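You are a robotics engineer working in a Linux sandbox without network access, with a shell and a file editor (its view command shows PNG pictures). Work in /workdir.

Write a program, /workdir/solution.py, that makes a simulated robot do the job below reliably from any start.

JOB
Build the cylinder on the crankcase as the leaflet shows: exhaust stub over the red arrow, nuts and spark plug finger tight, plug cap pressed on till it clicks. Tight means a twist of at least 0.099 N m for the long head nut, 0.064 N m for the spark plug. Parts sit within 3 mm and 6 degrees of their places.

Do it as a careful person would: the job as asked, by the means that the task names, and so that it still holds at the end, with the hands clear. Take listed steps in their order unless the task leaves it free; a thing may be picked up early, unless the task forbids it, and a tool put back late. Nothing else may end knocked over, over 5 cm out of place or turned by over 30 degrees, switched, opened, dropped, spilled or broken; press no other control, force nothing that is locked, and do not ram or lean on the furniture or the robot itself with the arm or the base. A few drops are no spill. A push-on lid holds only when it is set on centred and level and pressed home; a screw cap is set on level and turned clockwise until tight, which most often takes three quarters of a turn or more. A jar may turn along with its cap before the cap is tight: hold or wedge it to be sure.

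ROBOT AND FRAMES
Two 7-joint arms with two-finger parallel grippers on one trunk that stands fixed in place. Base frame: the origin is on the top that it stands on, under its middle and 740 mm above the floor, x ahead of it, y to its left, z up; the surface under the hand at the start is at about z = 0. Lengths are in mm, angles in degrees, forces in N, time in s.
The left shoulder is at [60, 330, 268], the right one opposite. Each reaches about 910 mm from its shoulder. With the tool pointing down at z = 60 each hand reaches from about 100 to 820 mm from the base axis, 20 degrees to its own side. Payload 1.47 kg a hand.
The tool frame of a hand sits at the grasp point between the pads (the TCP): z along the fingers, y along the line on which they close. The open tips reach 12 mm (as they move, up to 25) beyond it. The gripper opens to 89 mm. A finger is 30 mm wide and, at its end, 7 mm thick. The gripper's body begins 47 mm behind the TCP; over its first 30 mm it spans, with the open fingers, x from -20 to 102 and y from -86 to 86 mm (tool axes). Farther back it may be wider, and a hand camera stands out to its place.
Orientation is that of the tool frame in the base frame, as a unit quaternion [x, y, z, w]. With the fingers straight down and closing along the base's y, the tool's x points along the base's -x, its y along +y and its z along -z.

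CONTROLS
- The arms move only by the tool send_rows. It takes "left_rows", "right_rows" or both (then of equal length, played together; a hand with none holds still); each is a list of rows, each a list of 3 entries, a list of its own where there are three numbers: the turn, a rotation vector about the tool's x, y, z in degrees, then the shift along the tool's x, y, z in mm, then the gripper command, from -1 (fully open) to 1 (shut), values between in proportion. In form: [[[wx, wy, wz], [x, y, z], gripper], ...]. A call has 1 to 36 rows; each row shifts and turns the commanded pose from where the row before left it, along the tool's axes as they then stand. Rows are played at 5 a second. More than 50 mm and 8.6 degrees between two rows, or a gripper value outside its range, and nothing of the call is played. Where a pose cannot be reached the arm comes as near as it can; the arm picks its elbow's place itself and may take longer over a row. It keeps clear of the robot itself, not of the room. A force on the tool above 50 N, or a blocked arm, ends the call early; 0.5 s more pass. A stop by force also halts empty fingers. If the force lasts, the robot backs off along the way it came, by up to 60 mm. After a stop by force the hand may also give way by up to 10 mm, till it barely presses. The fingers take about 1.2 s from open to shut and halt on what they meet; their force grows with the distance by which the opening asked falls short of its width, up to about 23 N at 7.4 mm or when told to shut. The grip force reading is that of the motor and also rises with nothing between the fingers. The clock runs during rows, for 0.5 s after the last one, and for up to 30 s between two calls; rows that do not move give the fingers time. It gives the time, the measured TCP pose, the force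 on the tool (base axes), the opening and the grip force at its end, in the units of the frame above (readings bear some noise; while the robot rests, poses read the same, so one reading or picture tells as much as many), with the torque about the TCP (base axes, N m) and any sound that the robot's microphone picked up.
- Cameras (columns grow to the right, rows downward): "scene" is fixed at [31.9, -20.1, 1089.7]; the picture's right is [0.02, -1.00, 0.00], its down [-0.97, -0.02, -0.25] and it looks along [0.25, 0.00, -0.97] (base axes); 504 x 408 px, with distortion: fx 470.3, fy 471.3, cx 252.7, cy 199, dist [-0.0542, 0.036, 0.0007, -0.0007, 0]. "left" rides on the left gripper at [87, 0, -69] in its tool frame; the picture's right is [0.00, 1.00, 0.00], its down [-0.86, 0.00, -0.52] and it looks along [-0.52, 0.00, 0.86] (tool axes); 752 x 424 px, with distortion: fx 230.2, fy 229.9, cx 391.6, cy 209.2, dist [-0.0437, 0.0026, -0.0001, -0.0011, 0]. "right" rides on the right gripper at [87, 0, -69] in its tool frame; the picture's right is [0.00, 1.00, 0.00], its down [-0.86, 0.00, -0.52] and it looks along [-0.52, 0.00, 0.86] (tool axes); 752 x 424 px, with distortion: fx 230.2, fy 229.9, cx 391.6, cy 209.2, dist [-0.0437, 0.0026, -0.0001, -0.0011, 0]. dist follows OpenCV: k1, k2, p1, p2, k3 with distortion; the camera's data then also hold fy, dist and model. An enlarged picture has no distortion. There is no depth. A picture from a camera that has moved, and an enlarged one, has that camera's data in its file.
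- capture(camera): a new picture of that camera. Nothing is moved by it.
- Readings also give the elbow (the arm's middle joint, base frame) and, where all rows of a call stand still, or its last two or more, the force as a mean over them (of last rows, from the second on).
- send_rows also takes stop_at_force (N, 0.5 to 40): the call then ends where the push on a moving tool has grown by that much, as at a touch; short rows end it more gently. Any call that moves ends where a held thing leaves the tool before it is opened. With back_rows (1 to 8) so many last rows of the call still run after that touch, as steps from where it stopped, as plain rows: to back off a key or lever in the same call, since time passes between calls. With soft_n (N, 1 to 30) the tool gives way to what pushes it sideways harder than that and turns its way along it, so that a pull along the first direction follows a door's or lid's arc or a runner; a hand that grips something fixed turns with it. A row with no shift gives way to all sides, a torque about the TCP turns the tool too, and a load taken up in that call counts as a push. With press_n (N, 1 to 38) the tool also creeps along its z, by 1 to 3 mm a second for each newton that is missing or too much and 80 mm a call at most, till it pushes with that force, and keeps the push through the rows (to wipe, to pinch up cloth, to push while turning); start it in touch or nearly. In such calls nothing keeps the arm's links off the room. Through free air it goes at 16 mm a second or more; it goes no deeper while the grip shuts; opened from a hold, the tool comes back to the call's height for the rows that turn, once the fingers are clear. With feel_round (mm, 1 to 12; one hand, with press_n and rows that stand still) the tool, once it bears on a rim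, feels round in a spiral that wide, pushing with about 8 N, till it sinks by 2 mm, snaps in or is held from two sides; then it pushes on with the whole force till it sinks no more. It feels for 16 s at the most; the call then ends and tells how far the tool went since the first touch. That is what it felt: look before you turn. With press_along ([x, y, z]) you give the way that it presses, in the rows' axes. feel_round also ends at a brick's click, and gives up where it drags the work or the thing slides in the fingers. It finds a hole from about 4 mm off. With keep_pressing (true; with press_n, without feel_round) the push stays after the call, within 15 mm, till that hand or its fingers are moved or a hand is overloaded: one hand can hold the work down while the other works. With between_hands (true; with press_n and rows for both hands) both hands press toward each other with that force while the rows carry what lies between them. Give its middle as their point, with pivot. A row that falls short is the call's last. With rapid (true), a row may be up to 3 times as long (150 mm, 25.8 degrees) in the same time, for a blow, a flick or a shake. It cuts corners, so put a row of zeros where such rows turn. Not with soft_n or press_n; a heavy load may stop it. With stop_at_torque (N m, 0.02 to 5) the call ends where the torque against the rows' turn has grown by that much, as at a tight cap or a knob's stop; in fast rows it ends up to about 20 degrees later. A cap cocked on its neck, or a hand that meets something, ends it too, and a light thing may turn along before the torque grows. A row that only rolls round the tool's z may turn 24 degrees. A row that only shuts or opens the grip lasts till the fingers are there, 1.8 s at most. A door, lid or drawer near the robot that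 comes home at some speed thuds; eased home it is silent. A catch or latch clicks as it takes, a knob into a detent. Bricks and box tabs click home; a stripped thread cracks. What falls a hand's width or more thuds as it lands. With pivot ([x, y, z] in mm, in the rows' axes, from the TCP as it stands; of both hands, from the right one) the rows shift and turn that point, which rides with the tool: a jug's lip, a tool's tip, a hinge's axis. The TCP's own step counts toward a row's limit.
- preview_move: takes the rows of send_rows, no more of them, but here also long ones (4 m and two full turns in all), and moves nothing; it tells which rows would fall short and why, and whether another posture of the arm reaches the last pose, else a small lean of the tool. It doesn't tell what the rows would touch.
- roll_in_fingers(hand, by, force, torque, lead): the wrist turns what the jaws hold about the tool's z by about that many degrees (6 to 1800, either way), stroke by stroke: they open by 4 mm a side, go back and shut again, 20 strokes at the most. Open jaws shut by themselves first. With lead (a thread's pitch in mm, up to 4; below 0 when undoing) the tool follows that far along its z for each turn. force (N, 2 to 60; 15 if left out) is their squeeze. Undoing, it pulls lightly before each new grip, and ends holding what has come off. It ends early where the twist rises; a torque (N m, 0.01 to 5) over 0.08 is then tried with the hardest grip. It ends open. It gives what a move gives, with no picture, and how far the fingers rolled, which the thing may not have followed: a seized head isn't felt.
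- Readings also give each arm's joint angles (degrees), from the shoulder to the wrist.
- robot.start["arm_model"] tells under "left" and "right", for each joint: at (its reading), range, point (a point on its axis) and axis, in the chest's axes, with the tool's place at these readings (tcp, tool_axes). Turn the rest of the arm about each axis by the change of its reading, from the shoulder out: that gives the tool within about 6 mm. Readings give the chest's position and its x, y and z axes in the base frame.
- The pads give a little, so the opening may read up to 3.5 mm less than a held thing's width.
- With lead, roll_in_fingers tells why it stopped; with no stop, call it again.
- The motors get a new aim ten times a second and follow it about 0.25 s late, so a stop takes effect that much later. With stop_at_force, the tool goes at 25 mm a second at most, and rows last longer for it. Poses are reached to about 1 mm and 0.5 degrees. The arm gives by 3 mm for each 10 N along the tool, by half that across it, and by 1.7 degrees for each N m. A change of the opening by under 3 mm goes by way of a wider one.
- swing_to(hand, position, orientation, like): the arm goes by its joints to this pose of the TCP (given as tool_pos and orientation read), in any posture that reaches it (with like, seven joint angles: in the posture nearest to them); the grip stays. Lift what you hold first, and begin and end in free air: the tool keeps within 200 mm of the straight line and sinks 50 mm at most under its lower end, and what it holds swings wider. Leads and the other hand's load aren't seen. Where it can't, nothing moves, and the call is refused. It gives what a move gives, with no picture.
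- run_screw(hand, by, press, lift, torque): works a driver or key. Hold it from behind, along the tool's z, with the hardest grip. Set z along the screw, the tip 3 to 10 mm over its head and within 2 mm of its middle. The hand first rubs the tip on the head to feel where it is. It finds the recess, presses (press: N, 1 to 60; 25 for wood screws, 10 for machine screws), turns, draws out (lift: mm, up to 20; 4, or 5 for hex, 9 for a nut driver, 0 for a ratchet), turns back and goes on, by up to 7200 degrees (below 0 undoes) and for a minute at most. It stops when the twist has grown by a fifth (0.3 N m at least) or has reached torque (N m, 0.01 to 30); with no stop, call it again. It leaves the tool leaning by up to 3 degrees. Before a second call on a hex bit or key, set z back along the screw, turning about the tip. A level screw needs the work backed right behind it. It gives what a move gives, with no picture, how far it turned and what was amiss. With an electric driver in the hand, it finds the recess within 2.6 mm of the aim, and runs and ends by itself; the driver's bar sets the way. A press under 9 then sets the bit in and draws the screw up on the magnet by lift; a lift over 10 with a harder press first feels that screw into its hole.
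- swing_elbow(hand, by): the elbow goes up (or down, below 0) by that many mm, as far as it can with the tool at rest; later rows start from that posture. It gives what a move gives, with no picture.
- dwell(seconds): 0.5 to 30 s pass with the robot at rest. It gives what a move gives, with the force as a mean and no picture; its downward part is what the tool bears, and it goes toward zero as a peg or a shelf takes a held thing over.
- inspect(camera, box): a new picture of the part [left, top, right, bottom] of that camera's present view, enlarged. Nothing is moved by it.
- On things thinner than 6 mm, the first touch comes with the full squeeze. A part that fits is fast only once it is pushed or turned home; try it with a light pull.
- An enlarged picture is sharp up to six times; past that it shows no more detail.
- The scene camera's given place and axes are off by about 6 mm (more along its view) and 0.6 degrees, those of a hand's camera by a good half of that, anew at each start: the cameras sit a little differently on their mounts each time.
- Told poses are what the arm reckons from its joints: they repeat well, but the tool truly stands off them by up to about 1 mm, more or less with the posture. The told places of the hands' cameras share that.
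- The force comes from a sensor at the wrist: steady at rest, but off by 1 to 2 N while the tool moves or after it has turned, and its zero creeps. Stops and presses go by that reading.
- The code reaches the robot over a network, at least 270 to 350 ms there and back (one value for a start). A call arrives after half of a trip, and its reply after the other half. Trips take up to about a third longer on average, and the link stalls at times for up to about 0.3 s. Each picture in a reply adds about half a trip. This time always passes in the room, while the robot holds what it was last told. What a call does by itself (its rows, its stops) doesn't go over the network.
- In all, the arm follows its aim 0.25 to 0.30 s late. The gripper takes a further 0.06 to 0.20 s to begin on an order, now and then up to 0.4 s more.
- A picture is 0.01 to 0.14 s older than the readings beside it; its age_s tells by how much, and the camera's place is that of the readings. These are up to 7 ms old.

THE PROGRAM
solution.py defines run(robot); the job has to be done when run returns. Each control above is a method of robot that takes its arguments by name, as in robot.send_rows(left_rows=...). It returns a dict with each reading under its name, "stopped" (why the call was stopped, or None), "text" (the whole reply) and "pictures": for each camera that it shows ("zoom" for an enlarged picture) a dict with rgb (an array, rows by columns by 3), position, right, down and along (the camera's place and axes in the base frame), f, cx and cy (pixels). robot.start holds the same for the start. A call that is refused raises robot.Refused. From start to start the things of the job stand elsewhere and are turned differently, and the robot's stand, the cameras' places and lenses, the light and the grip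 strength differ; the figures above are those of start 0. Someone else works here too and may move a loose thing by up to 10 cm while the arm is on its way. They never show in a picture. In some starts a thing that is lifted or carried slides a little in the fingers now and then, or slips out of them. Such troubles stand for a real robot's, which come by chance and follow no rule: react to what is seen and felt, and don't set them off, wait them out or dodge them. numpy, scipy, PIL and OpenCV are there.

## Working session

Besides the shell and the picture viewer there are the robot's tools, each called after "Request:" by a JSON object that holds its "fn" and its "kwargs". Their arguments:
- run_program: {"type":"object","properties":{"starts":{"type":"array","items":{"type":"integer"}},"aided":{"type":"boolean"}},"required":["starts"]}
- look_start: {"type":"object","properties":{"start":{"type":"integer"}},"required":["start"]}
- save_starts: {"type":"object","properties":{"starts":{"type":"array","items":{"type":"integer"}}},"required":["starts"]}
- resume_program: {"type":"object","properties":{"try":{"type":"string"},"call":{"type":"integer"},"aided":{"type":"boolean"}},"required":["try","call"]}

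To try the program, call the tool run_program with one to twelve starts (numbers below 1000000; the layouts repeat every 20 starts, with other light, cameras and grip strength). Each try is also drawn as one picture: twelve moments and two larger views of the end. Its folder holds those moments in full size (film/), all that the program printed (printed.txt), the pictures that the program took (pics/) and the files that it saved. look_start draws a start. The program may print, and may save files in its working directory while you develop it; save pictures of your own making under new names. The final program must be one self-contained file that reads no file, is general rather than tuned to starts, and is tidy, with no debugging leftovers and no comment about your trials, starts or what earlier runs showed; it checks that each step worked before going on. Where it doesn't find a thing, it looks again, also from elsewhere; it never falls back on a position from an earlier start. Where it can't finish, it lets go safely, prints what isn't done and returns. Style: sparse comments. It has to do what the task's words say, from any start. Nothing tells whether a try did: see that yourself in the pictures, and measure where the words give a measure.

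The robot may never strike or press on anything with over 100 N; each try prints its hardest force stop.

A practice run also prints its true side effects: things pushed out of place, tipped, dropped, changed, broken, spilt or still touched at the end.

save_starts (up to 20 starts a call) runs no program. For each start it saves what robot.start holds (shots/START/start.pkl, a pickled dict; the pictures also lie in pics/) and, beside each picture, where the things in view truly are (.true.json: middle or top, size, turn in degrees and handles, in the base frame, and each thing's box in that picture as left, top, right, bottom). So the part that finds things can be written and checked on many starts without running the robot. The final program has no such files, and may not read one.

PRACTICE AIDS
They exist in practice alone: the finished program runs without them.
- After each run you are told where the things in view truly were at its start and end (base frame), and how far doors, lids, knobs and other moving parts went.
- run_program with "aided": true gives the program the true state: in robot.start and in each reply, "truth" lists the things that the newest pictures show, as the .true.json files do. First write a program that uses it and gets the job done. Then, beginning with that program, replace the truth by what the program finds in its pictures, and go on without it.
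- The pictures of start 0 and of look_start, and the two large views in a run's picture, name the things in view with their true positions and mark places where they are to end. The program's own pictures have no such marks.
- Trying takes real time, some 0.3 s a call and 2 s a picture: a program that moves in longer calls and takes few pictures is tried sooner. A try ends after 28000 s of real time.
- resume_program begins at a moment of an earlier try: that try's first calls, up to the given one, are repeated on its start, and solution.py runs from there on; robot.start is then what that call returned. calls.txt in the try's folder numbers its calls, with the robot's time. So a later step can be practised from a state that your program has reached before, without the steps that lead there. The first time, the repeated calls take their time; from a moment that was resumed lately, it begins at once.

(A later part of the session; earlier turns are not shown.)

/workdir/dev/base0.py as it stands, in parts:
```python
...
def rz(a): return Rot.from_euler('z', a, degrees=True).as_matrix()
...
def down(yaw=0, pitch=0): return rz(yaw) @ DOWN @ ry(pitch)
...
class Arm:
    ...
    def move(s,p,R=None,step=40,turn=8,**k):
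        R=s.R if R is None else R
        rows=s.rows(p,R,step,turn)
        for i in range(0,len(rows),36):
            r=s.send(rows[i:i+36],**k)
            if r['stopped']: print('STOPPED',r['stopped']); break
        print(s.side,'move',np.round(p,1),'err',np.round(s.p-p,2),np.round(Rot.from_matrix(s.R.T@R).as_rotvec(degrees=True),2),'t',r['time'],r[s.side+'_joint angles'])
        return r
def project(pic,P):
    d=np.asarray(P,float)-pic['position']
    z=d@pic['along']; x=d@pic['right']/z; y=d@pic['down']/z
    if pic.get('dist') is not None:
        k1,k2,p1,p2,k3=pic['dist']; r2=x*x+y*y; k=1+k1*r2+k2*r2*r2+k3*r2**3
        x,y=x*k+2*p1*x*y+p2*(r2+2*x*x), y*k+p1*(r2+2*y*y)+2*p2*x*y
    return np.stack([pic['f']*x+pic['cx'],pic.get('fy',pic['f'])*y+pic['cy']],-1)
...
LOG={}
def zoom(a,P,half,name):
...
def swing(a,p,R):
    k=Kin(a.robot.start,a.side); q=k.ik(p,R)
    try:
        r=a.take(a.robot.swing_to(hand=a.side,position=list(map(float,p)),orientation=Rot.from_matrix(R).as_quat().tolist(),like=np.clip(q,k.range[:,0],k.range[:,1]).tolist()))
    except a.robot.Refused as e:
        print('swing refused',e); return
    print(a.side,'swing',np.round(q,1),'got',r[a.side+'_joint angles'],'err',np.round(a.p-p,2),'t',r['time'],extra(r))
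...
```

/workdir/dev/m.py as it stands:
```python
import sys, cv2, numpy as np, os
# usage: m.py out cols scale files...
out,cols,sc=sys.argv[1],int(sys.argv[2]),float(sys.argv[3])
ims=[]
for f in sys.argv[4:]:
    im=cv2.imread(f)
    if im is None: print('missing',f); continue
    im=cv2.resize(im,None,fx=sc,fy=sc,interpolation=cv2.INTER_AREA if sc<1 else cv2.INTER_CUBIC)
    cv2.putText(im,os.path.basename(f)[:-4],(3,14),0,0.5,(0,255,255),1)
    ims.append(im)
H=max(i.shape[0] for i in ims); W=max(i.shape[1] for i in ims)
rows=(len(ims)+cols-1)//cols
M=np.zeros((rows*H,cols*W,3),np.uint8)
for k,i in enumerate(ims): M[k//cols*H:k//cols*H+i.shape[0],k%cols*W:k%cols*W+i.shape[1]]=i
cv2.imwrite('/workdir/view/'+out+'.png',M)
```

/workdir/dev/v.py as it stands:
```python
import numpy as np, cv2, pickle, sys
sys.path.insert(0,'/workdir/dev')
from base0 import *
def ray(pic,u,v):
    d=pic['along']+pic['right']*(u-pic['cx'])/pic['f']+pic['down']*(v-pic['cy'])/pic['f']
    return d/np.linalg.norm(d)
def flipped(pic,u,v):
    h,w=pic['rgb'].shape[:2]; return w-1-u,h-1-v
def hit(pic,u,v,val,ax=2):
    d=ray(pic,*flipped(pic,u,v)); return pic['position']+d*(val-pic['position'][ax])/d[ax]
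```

View /workdir/view/a.png

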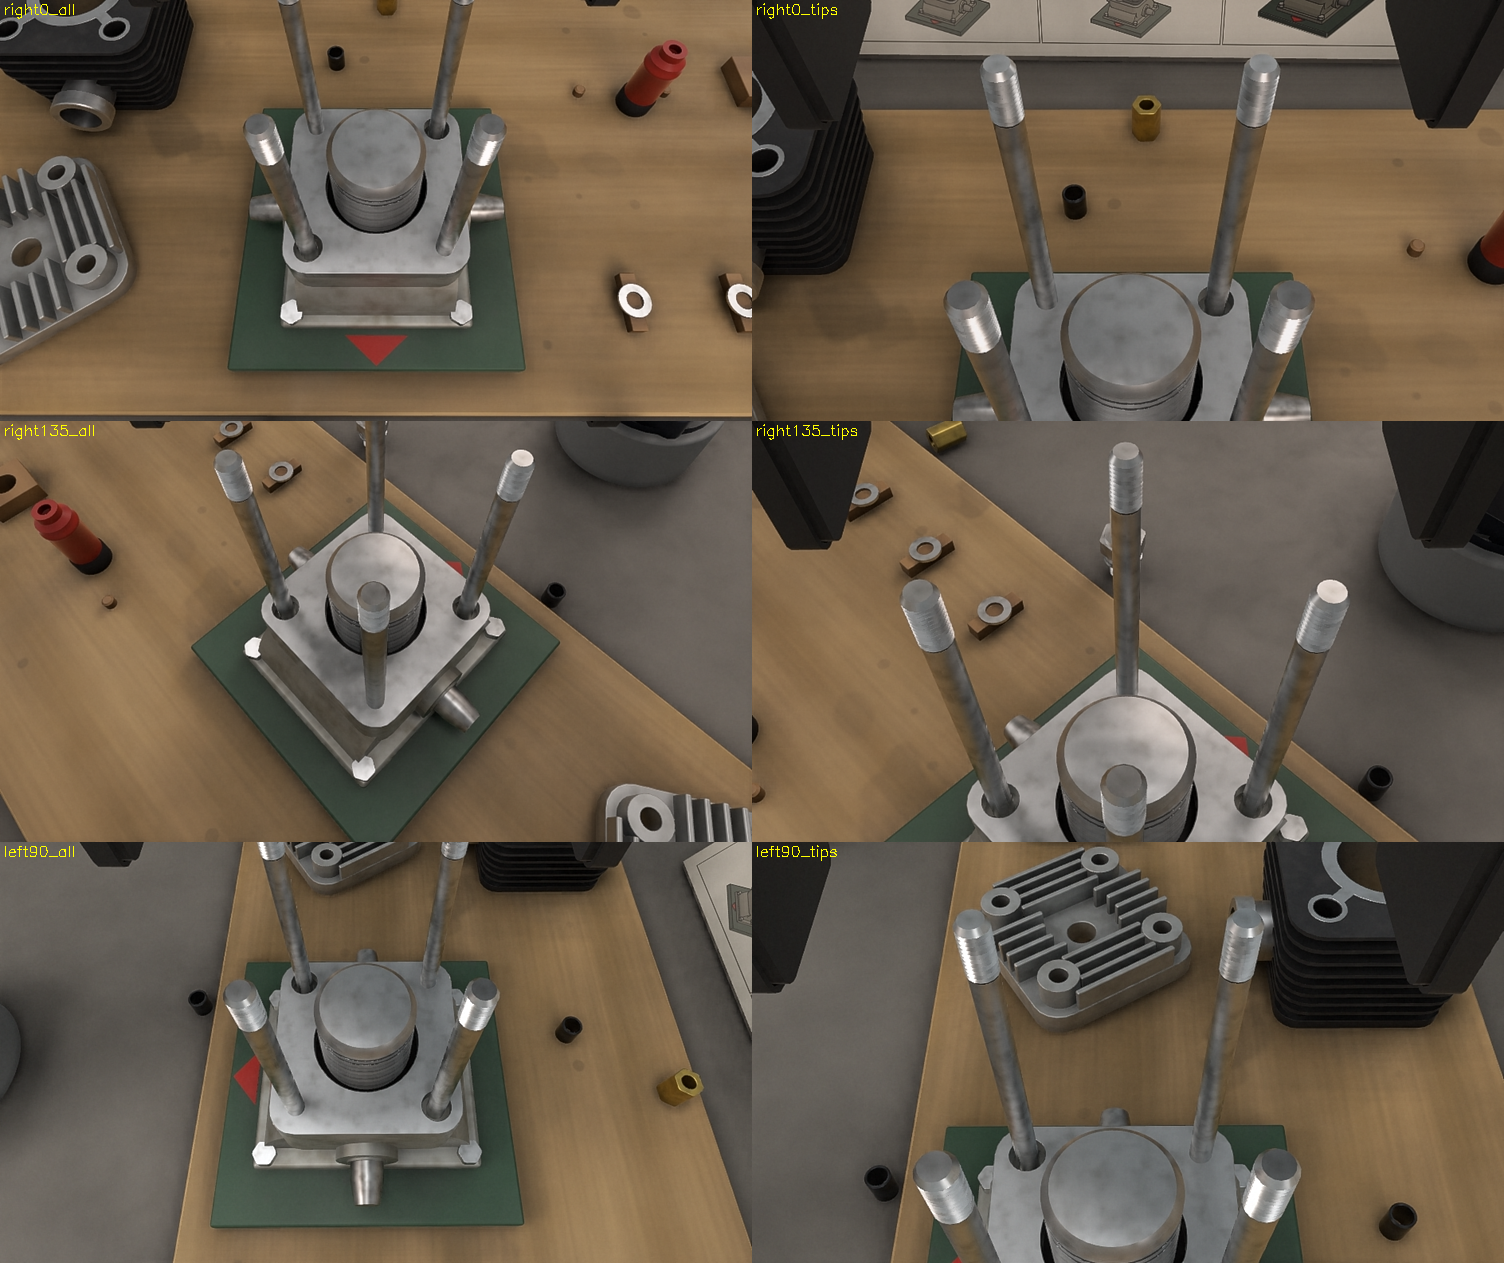

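```bash
cd /workdir
python3 - <<'E'
import sys; sys.path.insert(0,'/workdir/dev')
from v import *
from scipy.optimize import least_squares
np.set_printoptions(precision=2,suppress=True,linewidth=150)
L=pickle.load(open('runs/005_start0/log.pkl','rb')); L.update(pickle.load(open('runs/004_start0/log.pkl','rb')))
obs={
'right0_all':dict(tNL=(260,125),tNR=(492,125),pNL=(229,370),pNR=(525,370),pFL=(264,109),pFR=(490,109),aL=(345,335),aR=(408,335),aT=(376,366),cNL=(306,247),cFR=(436,129),pis=(376,150),w1=(635,300)),
'right0_tips':dict(tFL=(247,66),tFR=(509,66),tNL=(212,295),tNR=(542,295),pFL=(220,273),pFR=(540,273),pis=(379,331),cFR=(464,301)),
'right135_all':dict(tFR=(228,39),tNL=(522,38),tFL=(373,173),pFR=(192,226),pNL=(560,222),cFR=(285,187),cNL=(467,187),pis=(376,153),w1=(281,49)),
'right135_tips':dict(tNR=(374,31),tFR=(169,171),tNL=(580,170),tFL=(371,359),pis=(374,333),cFR=(248,381),cNL=(502,380),w1=(243,188)),
'left90_all':dict(tNR=(240,149),tFR=(483,148),pNR=(211,385),pFR=(523,382),pNL=(246,120),pFL=(487,119),cFR=(437,264),cNL=(304,142),pis=(365,164),aT=(234,234)),
'left90_tips':dict(tNL=(218,79),tFL=(493,69),tNR=(182,324),tFR=(530,322),pis=(361,348),cNL=(274,313)),
'stud_side':dict(tNR=(230,202),tFR=(529,190),tNL=(253,147),tFL=(490,139)),
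'deck_side':dict(pis=(375,70),cFR=(528,286)),
'case_top':dict(tNL=(208,226),tNR=(409,226),tFL=(259,41),tFR=(425,41),aL=(362,311),aR=(418,311),aT=(388,342),w1=(629,273)),
}
names=sorted({k for o in obs.values() for k in o})
def cal(pic,x):
    A=np.array([pic['right'],pic['down'],pic['along']]).T
    B=A@Rot.from_rotvec(x[3:],degrees=True).as_matrix()
    return dict(pic,position=pic['position']+A@x[:3],right=B[:,0],down=B[:,1],along=B[:,2])
def res(x):
    P=dict(zip(names,x[12:].reshape(-1,3))); r=[]
    for n,o in obs.items():
        pic=cal(L[n],x[6:12] if n.startswith('left') else x[:6])
        for k,uv in o.items(): r+=list(project(pic,P[k])-flipped(pic,*uv))
    return np.r_[r,x[:3]/3,x[3:6]/.3,x[6:9]/3,x[9:12]/.3,(P['w1'][2]-18.6)*3]
x0=np.r_[np.zeros(12),np.tile([250,-10,60.],len(names))]
s=least_squares(res,x0,loss='soft_l1'); print(s.x[:12],np.abs(s.fun).mean())
for n,p in zip(names,s.x[12:].reshape(-1,3)): print(n,p-[250,-10,0])
xl=s.x[6:12]
def rect(n,c,half,yaw=0,x=xl,k=6):
    pic=cal(L[n],x); g=(np.arange(2*half*k)-half*k)/k
    P=np.stack(np.broadcast_arrays(-g[:,None],-g[None,:],0*g[:,None]),-1)@rz(yaw).T+c
    uv=project(pic,P).astype('f4'); im=cv2.remap(pic['rgb'],uv[...,0],uv[...,1],1)[:,:,::-1].copy()
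    cv2.imwrite(f'view/r_{n}.png',im)
rect('green',[233,295,18],50); rect('copper',[360,295,18],50); rect('barrel',[367,160,76],50); rect('head',[233,173,34],50,32)
E
python3 dev/m.py a 2 1 view/r_green.png view/r_copper.png view/r_barrel.png view/r_head.png
```

```text
[-0.18 -1.94 -3.49  0.34  0.02  0.38 -1.62  1.56  3.35  0.01 -0.5   0.36] 0.6376734156826555
aL [-56.7   14.83  23.74]
aR [-56.84 -15.04  25.27]
aT [-69.87   0.18  21.64]
cFR [ 29.05 -29.36  72.19]
cNL [-28.83  28.8   71.98]
pFL [72.31 69.04 20.96]
pFR [ 71.05 -69.95  21.82]
pNL [-71.18  69.44  20.21]
pNR [-71.47 -69.59  20.3 ]
pis [  0.21  -0.26 107.01]
tFL [ 28.66  27.96 177.25]
tFR [ 28.55 -29.05 177.09]
tNL [-28.7   28.38 177.15]
tNR [-28.94 -29.03 177.19]
w1 [ -40.18 -130.07   18.74]
```

View /workdir/view/a.png

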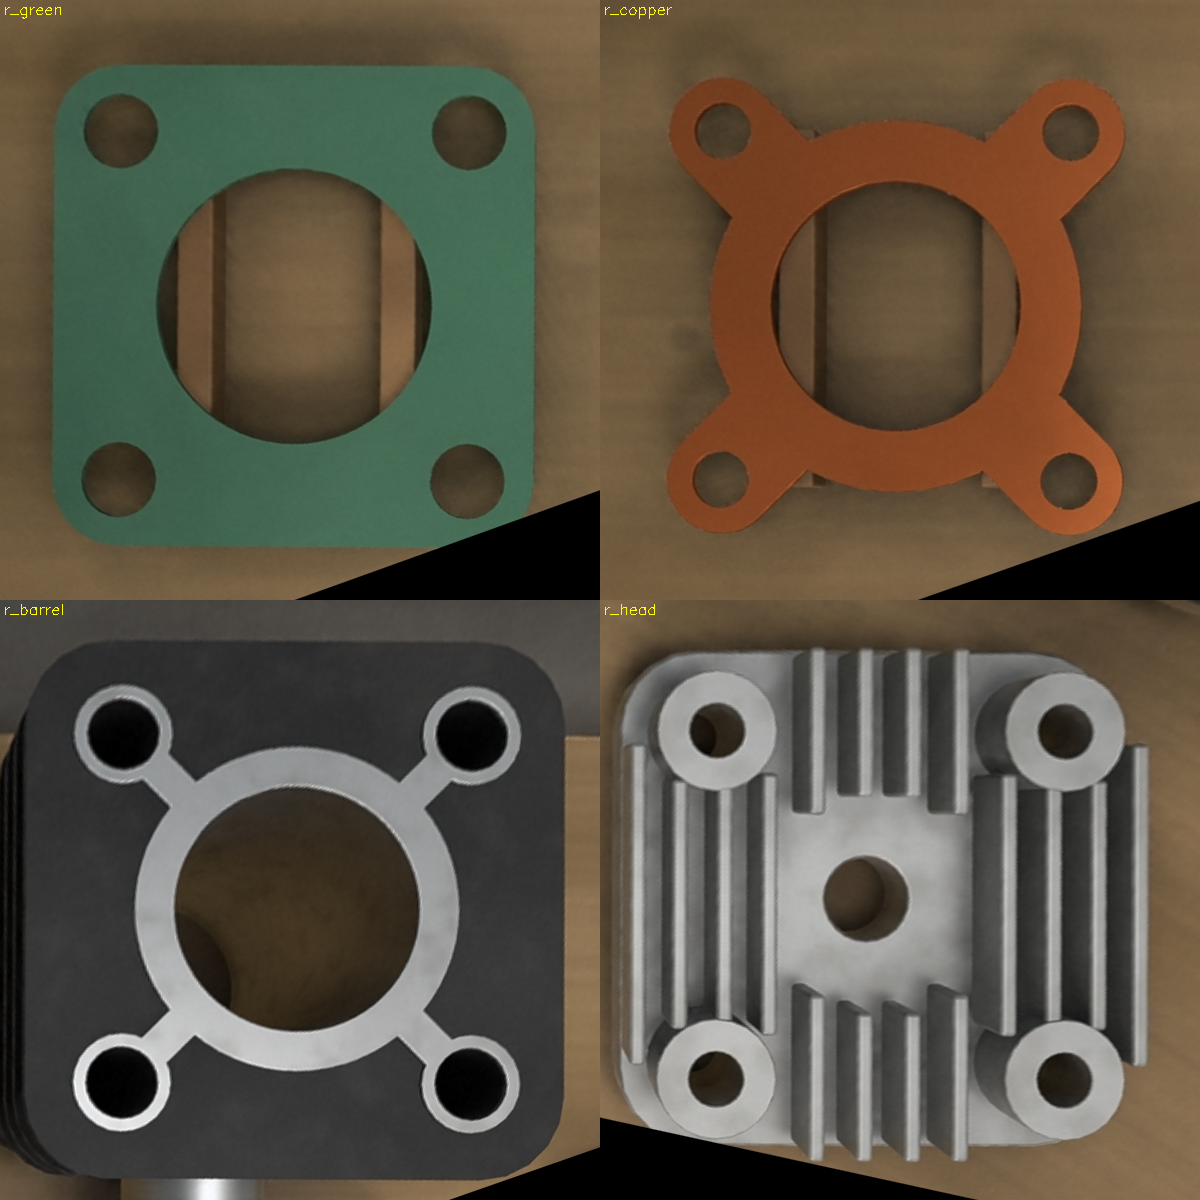

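```bash
cd /workdir
cat dev/base0.py > solution.py; cat >> solution.py <<'E'
def run(robot):
    import sys
    sys.stdout=open('out.txt','w')
    L,R=Arm(robot,'left'),Arm(robot,'right')
    g=[t for t in robot.start['truth'] if t['name'].startswith('copper')][0]
    C=np.array(g['centre'])-[110,305,18]
    LOG['C']=C
    L.move([380,220,340],down(30)); R.move([380,-220,340],down(-30))
    swing(L,[380,220,340],down(180)); swing(R,[380,-220,340],down(180))
    for A in (L,R):
        pic=robot.inspect(camera=A.side,box=[160,0,622,260])['pictures']['zoom']; pic['tool']=(A.p,A.R); LOG['survey_'+A.side]=pic
    LOG['truth']=robot.dwell(seconds=0.5).get('truth')
    for A,sg in ((R,-1),(L,1)):
        B=L if A is R else R
        swing(B,[380,-sg*380,340],down(180))
        A.move(C+[0,0,300],down(180))
        for y in (150,255,45):
            if y==45: A.move(C+[0,0,240],down(sg*150))
            A.move(C+[0,0,240],down(sg*y))
            zoom(A,C+[0,0,105],95,f'{A.side}{y}')
        A.move([380,sg*300,340],down(sg*120))
    pickle.dump(LOG,open('log.pkl','wb')); sys.stdout.flush()
E
```

```text
(no output)
```

Request:
{"fn": "run_program", "kwargs": {"starts": [7,9,16,17], "aided": true}}

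```text
start 7: the program ran to its end; ended at 59 s after 27 calls; force stops 0; side effects: none; picture: runs/006_start7/film.png
truly, at the start (base frame, mm): green base gasket middle [283.0, 345.0, 18.0], turned -90.0 degrees; black cylinder barrel middle [409.0, 210.0, 43.0], turned -90.0 degrees; copper head gasket middle [410.0, 345.0, 18.0], turned -90.0 degrees; cylinder head middle [251.0, 217.0, 22.0], turned 177.0 degrees; hollow dowel middle [378.0, -153.0, 17.0], turned 55.0 degrees; hollow dowel middle [172.0, -140.0, 7.0], turned -74.0 degrees; head washer middle [260.0, -90.0, 18.0], turned -90.0 degrees; head washer middle [260.0, -145.0, 18.0], turned -90.0 degrees; head washer middle [260.0, -200.0, 18.0], turned -90.0 degrees; head washer middle [260.0, -255.0, 18.0], turned -90.0 degrees; long head nut middle [297.0, -187.0, 20.0], turned 141.0 degrees; long head nut middle [353.0, -241.0, 20.0], turned 90.0 degrees; long head nut middle [412.0, 26.0, 20.0], turned 95.0 degrees; long head nut middle [262.0, -374.0, 7.0], turned -5.0 degrees; spark plug middle [150.0, -109.0, 9.0], turned -1.0 degrees; red plug cap middle [457.0, -321.0, 38.0], turned 6.0 degrees
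truly, at the end (base frame, mm): green base gasket middle [283.0, 345.0, 18.0], turned -90.0 degrees; black cylinder barrel middle [409.0, 210.0, 43.0], turned -90.0 degrees; copper head gasket middle [410.0, 345.0, 18.0], turned -90.0 degrees; cylinder head middle [251.0, 217.0, 22.0], turned 177.0 degrees; hollow dowel middle [378.0, -153.0, 17.0], turned 55.0 degrees; hollow dowel middle [172.0, -140.0, 7.0], turned -74.0 degrees; head washer middle [260.0, -90.0, 18.0], turned -90.0 degrees; head washer middle [260.0, -145.0, 18.0], turned -90.0 degrees; head washer middle [260.0, -200.0, 18.0], turned -90.0 degrees; head washer middle [260.0, -255.0, 18.0], turned -90.0 degrees; long head nut middle [297.0, -187.0, 20.0], turned 141.0 degrees; long head nut middle [353.0, -241.0, 20.0], turned 90.0 degrees; long head nut middle [412.0, 26.0, 20.0], turned 95.0 degrees; long head nut middle [262.0, -374.0, 7.0], turned -5.0 degrees; spark plug middle [150.0, -109.0, 9.0], turned -1.0 degrees; red plug cap middle [457.0, -321.0, 38.0], turned 6.0 degrees

start 9: the program ran to its end; ended at 56 s after 27 calls; force stops 0; side effects: none; picture: runs/006_start9/film.png
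truly, at the start (base frame, mm): green base gasket middle [283.0, 345.0, 18.0], turned -90.0 degrees; black cylinder barrel middle [437.0, 187.0, 43.0], turned -76.0 degrees; copper head gasket middle [410.0, 345.0, 18.0], turned -90.0 degrees; cylinder head middle [275.0, 210.0, 22.0], turned -90.0 degrees; hollow dowel middle [162.0, -61.0, 7.0], turned 28.0 degrees; head washer middle [260.0, -90.0, 18.0], turned -90.0 degrees; head washer middle [260.0, -145.0, 18.0], turned -90.0 degrees; head washer middle [260.0, -200.0, 18.0], turned -90.0 degrees; head washer middle [260.0, -255.0, 18.0], turned -90.0 degrees; long head nut middle [421.0, -332.0, 20.0], turned 100.0 degrees; long head nut middle [504.0, -168.0, 7.0], turned -91.0 degrees; long head nut middle [179.0, -248.0, 10.0], turned -99.0 degrees; long head nut middle [501.0, -110.0, 7.0], turned -86.0 degrees; spark plug middle [302.0, -305.0, 42.0], turned -23.0 degrees; red plug cap middle [287.0, -381.0, 10.0], turned -3.0 degrees; crankcase stand middle [300.0, 40.0, 93.0], turned -90.0 degrees
truly, at the end (base frame, mm): green base gasket middle [283.0, 345.0, 18.0], turned -90.0 degrees; black cylinder barrel middle [437.0, 187.0, 43.0], turned -76.0 degrees; copper head gasket middle [410.0, 345.0, 18.0], turned -90.0 degrees; cylinder head middle [275.0, 210.0, 22.0], turned -90.0 degrees; hollow dowel middle [162.0, -61.0, 7.0], turned 28.0 degrees; hollow dowel middle [169.0, 117.0, 7.0], turned 162.0 degrees; head washer middle [260.0, -90.0, 18.0], turned -90.0 degrees; head washer middle [260.0, -145.0, 18.0], turned -90.0 degrees; head washer middle [260.0, -200.0, 18.0], turned -90.0 degrees; head washer middle [260.0, -255.0, 18.0], turned -90.0 degrees; long head nut middle [421.0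, -332.0, 20.0], turned 100.0 degrees; long head nut middle [504.0, -168.0, 7.0], turned -91.0 degrees; long head nut middle [179.0, -248.0, 10.0], turned -99.0 degrees; long head nut middle [501.0, -110.0, 7.0], turned -86.0 degrees; spark plug middle [302.0, -305.0, 42.0], turned -23.0 degrees; red plug cap middle [287.0, -381.0, 10.0], turned -3.0 degrees

start 16: the program ran to its end; ended at 59 s after 27 calls; force stops 0; side effects: none; picture: runs/006_start16/film.png
truly, at the start (base frame, mm): green base gasket middle [233.0, 295.0, 18.0], turned -90.0 degrees; black cylinder barrel middle [279.0, 140.0, 43.0], turned 10.0 degrees; copper head gasket middle [360.0, 295.0, 18.0], turned -90.0 degrees; cylinder head middle [123.0, 155.0, 18.0], turned -19.0 degrees; hollow dowel middle [112.0, -264.0, 7.0], turned -139.0 degrees; hollow dowel middle [171.0, -334.0, 17.0], turned -108.0 degrees; head washer middle [210.0, -140.0, 18.0], turned -90.0 degrees; head washer middle [210.0, -195.0, 18.0], turned -90.0 degrees; head washer middle [210.0, -250.0, 18.0], turned -90.0 degrees; head washer middle [210.0, -305.0, 18.0], turned -90.0 degrees; long head nut middle [413.0, -344.0, 20.0], turned -100.0 degrees; long head nut middle [261.0, -358.0, 20.0], turned 162.0 degrees; long head nut middle [411.0, -174.0, 20.0], turned 110.0 degrees; long head nut middle [258.0, -191.0, 20.0], turned 89.0 degrees; spark plug middle [388.0, -111.0, 42.0], turned -83.0 degrees; red plug cap middle [456.0, -21.0, 21.0], turned 155.0 degrees
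truly, at the end (base frame, mm): green base gasket middle [233.0, 295.0, 18.0], turned -90.0 degrees; black cylinder barrel middle [279.0, 140.0, 43.0], turned 10.0 degrees; copper head gasket middle [360.0, 295.0, 18.0], turned -90.0 degrees; cylinder head middle [123.0, 155.0, 18.0], turned -19.0 degrees; hollow dowel middle [112.0, -264.0, 7.0], turned -139.0 degrees; hollow dowel middle [171.0, -334.0, 17.0], turned -108.0 degrees; head washer middle [210.0, -140.0, 18.0], turned -90.0 degrees; head washer middle [210.0, -195.0, 18.0], turned -90.0 degrees; head washer middle [210.0, -250.0, 18.0], turned -90.0 degrees; head washer middle [210.0, -305.0, 18.0], turned -90.0 degrees; long head nut middle [413.0, -344.0, 20.0], turned -100.0 degrees; long head nut middle [261.0, -358.0, 20.0], turned 162.0 degrees; long head nut middle [411.0, -174.0, 20.0], turned 110.0 degrees; long head nut middle [258.0, -191.0, 20.0], turned 89.0 degrees; spark plug middle [388.0, -111.0, 42.0], turned -83.0 degrees; red plug cap middle [456.0, -21.0, 21.0], turned 155.0 degrees

start 17: the program ran to its end; ended at 56 s after 27 calls; force stops 0; side effects: none; picture: runs/006_start17/film.png
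truly, at the start (base frame, mm): green base gasket middle [283.0, 345.0, 18.0], turned -90.0 degrees; black cylinder barrel middle [409.0, 210.0, 43.0], turned -90.0 degrees; copper head gasket middle [410.0, 345.0, 18.0], turned -90.0 degrees; cylinder head middle [172.0, 201.0, 17.0], turned -88.0 degrees; hollow dowel middle [356.0, -301.0, 17.0], turned -68.0 degrees; hollow dowel middle [204.0, -119.0, 7.0], turned -100.0 degrees; head washer middle [260.0, -90.0, 18.0], turned -90.0 degrees; head washer middle [260.0, -145.0, 18.0], turned -90.0 degrees; head washer middle [260.0, -200.0, 18.0], turned -90.0 degrees; head washer middle [260.0, -255.0, 18.0], turned -90.0 degrees; long head nut middle [196.0, -301.0, 10.0], turned -105.0 degrees; long head nut middle [451.0, 103.0, 20.0], turned 112.0 degrees; long head nut middle [342.0, -331.0, 20.0], turned 0.0 degrees; long head nut middle [177.0, -63.0, 10.0], turned -122.0 degrees; spark plug middle [513.0, -167.0, 16.0], turned 149.0 degrees; red plug cap middle [223.0, -82.0, 38.0], turned 151.0 degrees
truly, at the end (base frame, mm): green base gasket middle [283.0, 345.0, 18.0], turned -90.0 degrees; black cylinder barrel middle [409.0, 210.0, 43.0], turned -90.0 degrees; copper head gasket middle [410.0, 345.0, 18.0], turned -90.0 degrees; cylinder head middle [172.0, 201.0, 17.0], turned -88.0 degrees; hollow dowel middle [356.0, -301.0, 17.0], turned -68.0 degrees; hollow dowel middle [204.0, -119.0, 7.0], turned -100.0 degrees; head washer middle [260.0, -90.0, 18.0], turned -90.0 degrees; head washer middle [260.0, -145.0, 18.0], turned -90.0 degrees; head washer middle [260.0, -200.0, 18.0], turned -90.0 degrees; head washer middle [260.0, -255.0, 18.0], turned -90.0 degrees; long head nut middle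 [196.0, -301.0, 10.0], turned -105.0 degrees; long head nut middle [451.0, 103.0, 20.0], turned 112.0 degrees; long head nut middle [342.0, -331.0, 20.0], turned 0.0 degrees; long head nut middle [177.0, -63.0, 10.0], turned -122.0 degrees; spark plug middle [513.0, -167.0, 16.0], turned 149.0 degrees; red plug cap middle [223.0, -82.0, 38.0], turned 151.0 degrees
```

```bash
cd /workdir; python3 - <<'E'
import pickle,glob,cv2,numpy as np
rows=[]
for d in sorted(glob.glob('runs/*'))[-4:]:
    L=pickle.load(open(d+'/log.pkl','rb'))
    rows.append(np.hstack([L['survey_left']['rgb'],L['survey_right']['rgb']]))
cv2.imwrite('view/a.png',np.vstack(rows)[:,:,::-1])
E
```

```text
(no output)
```

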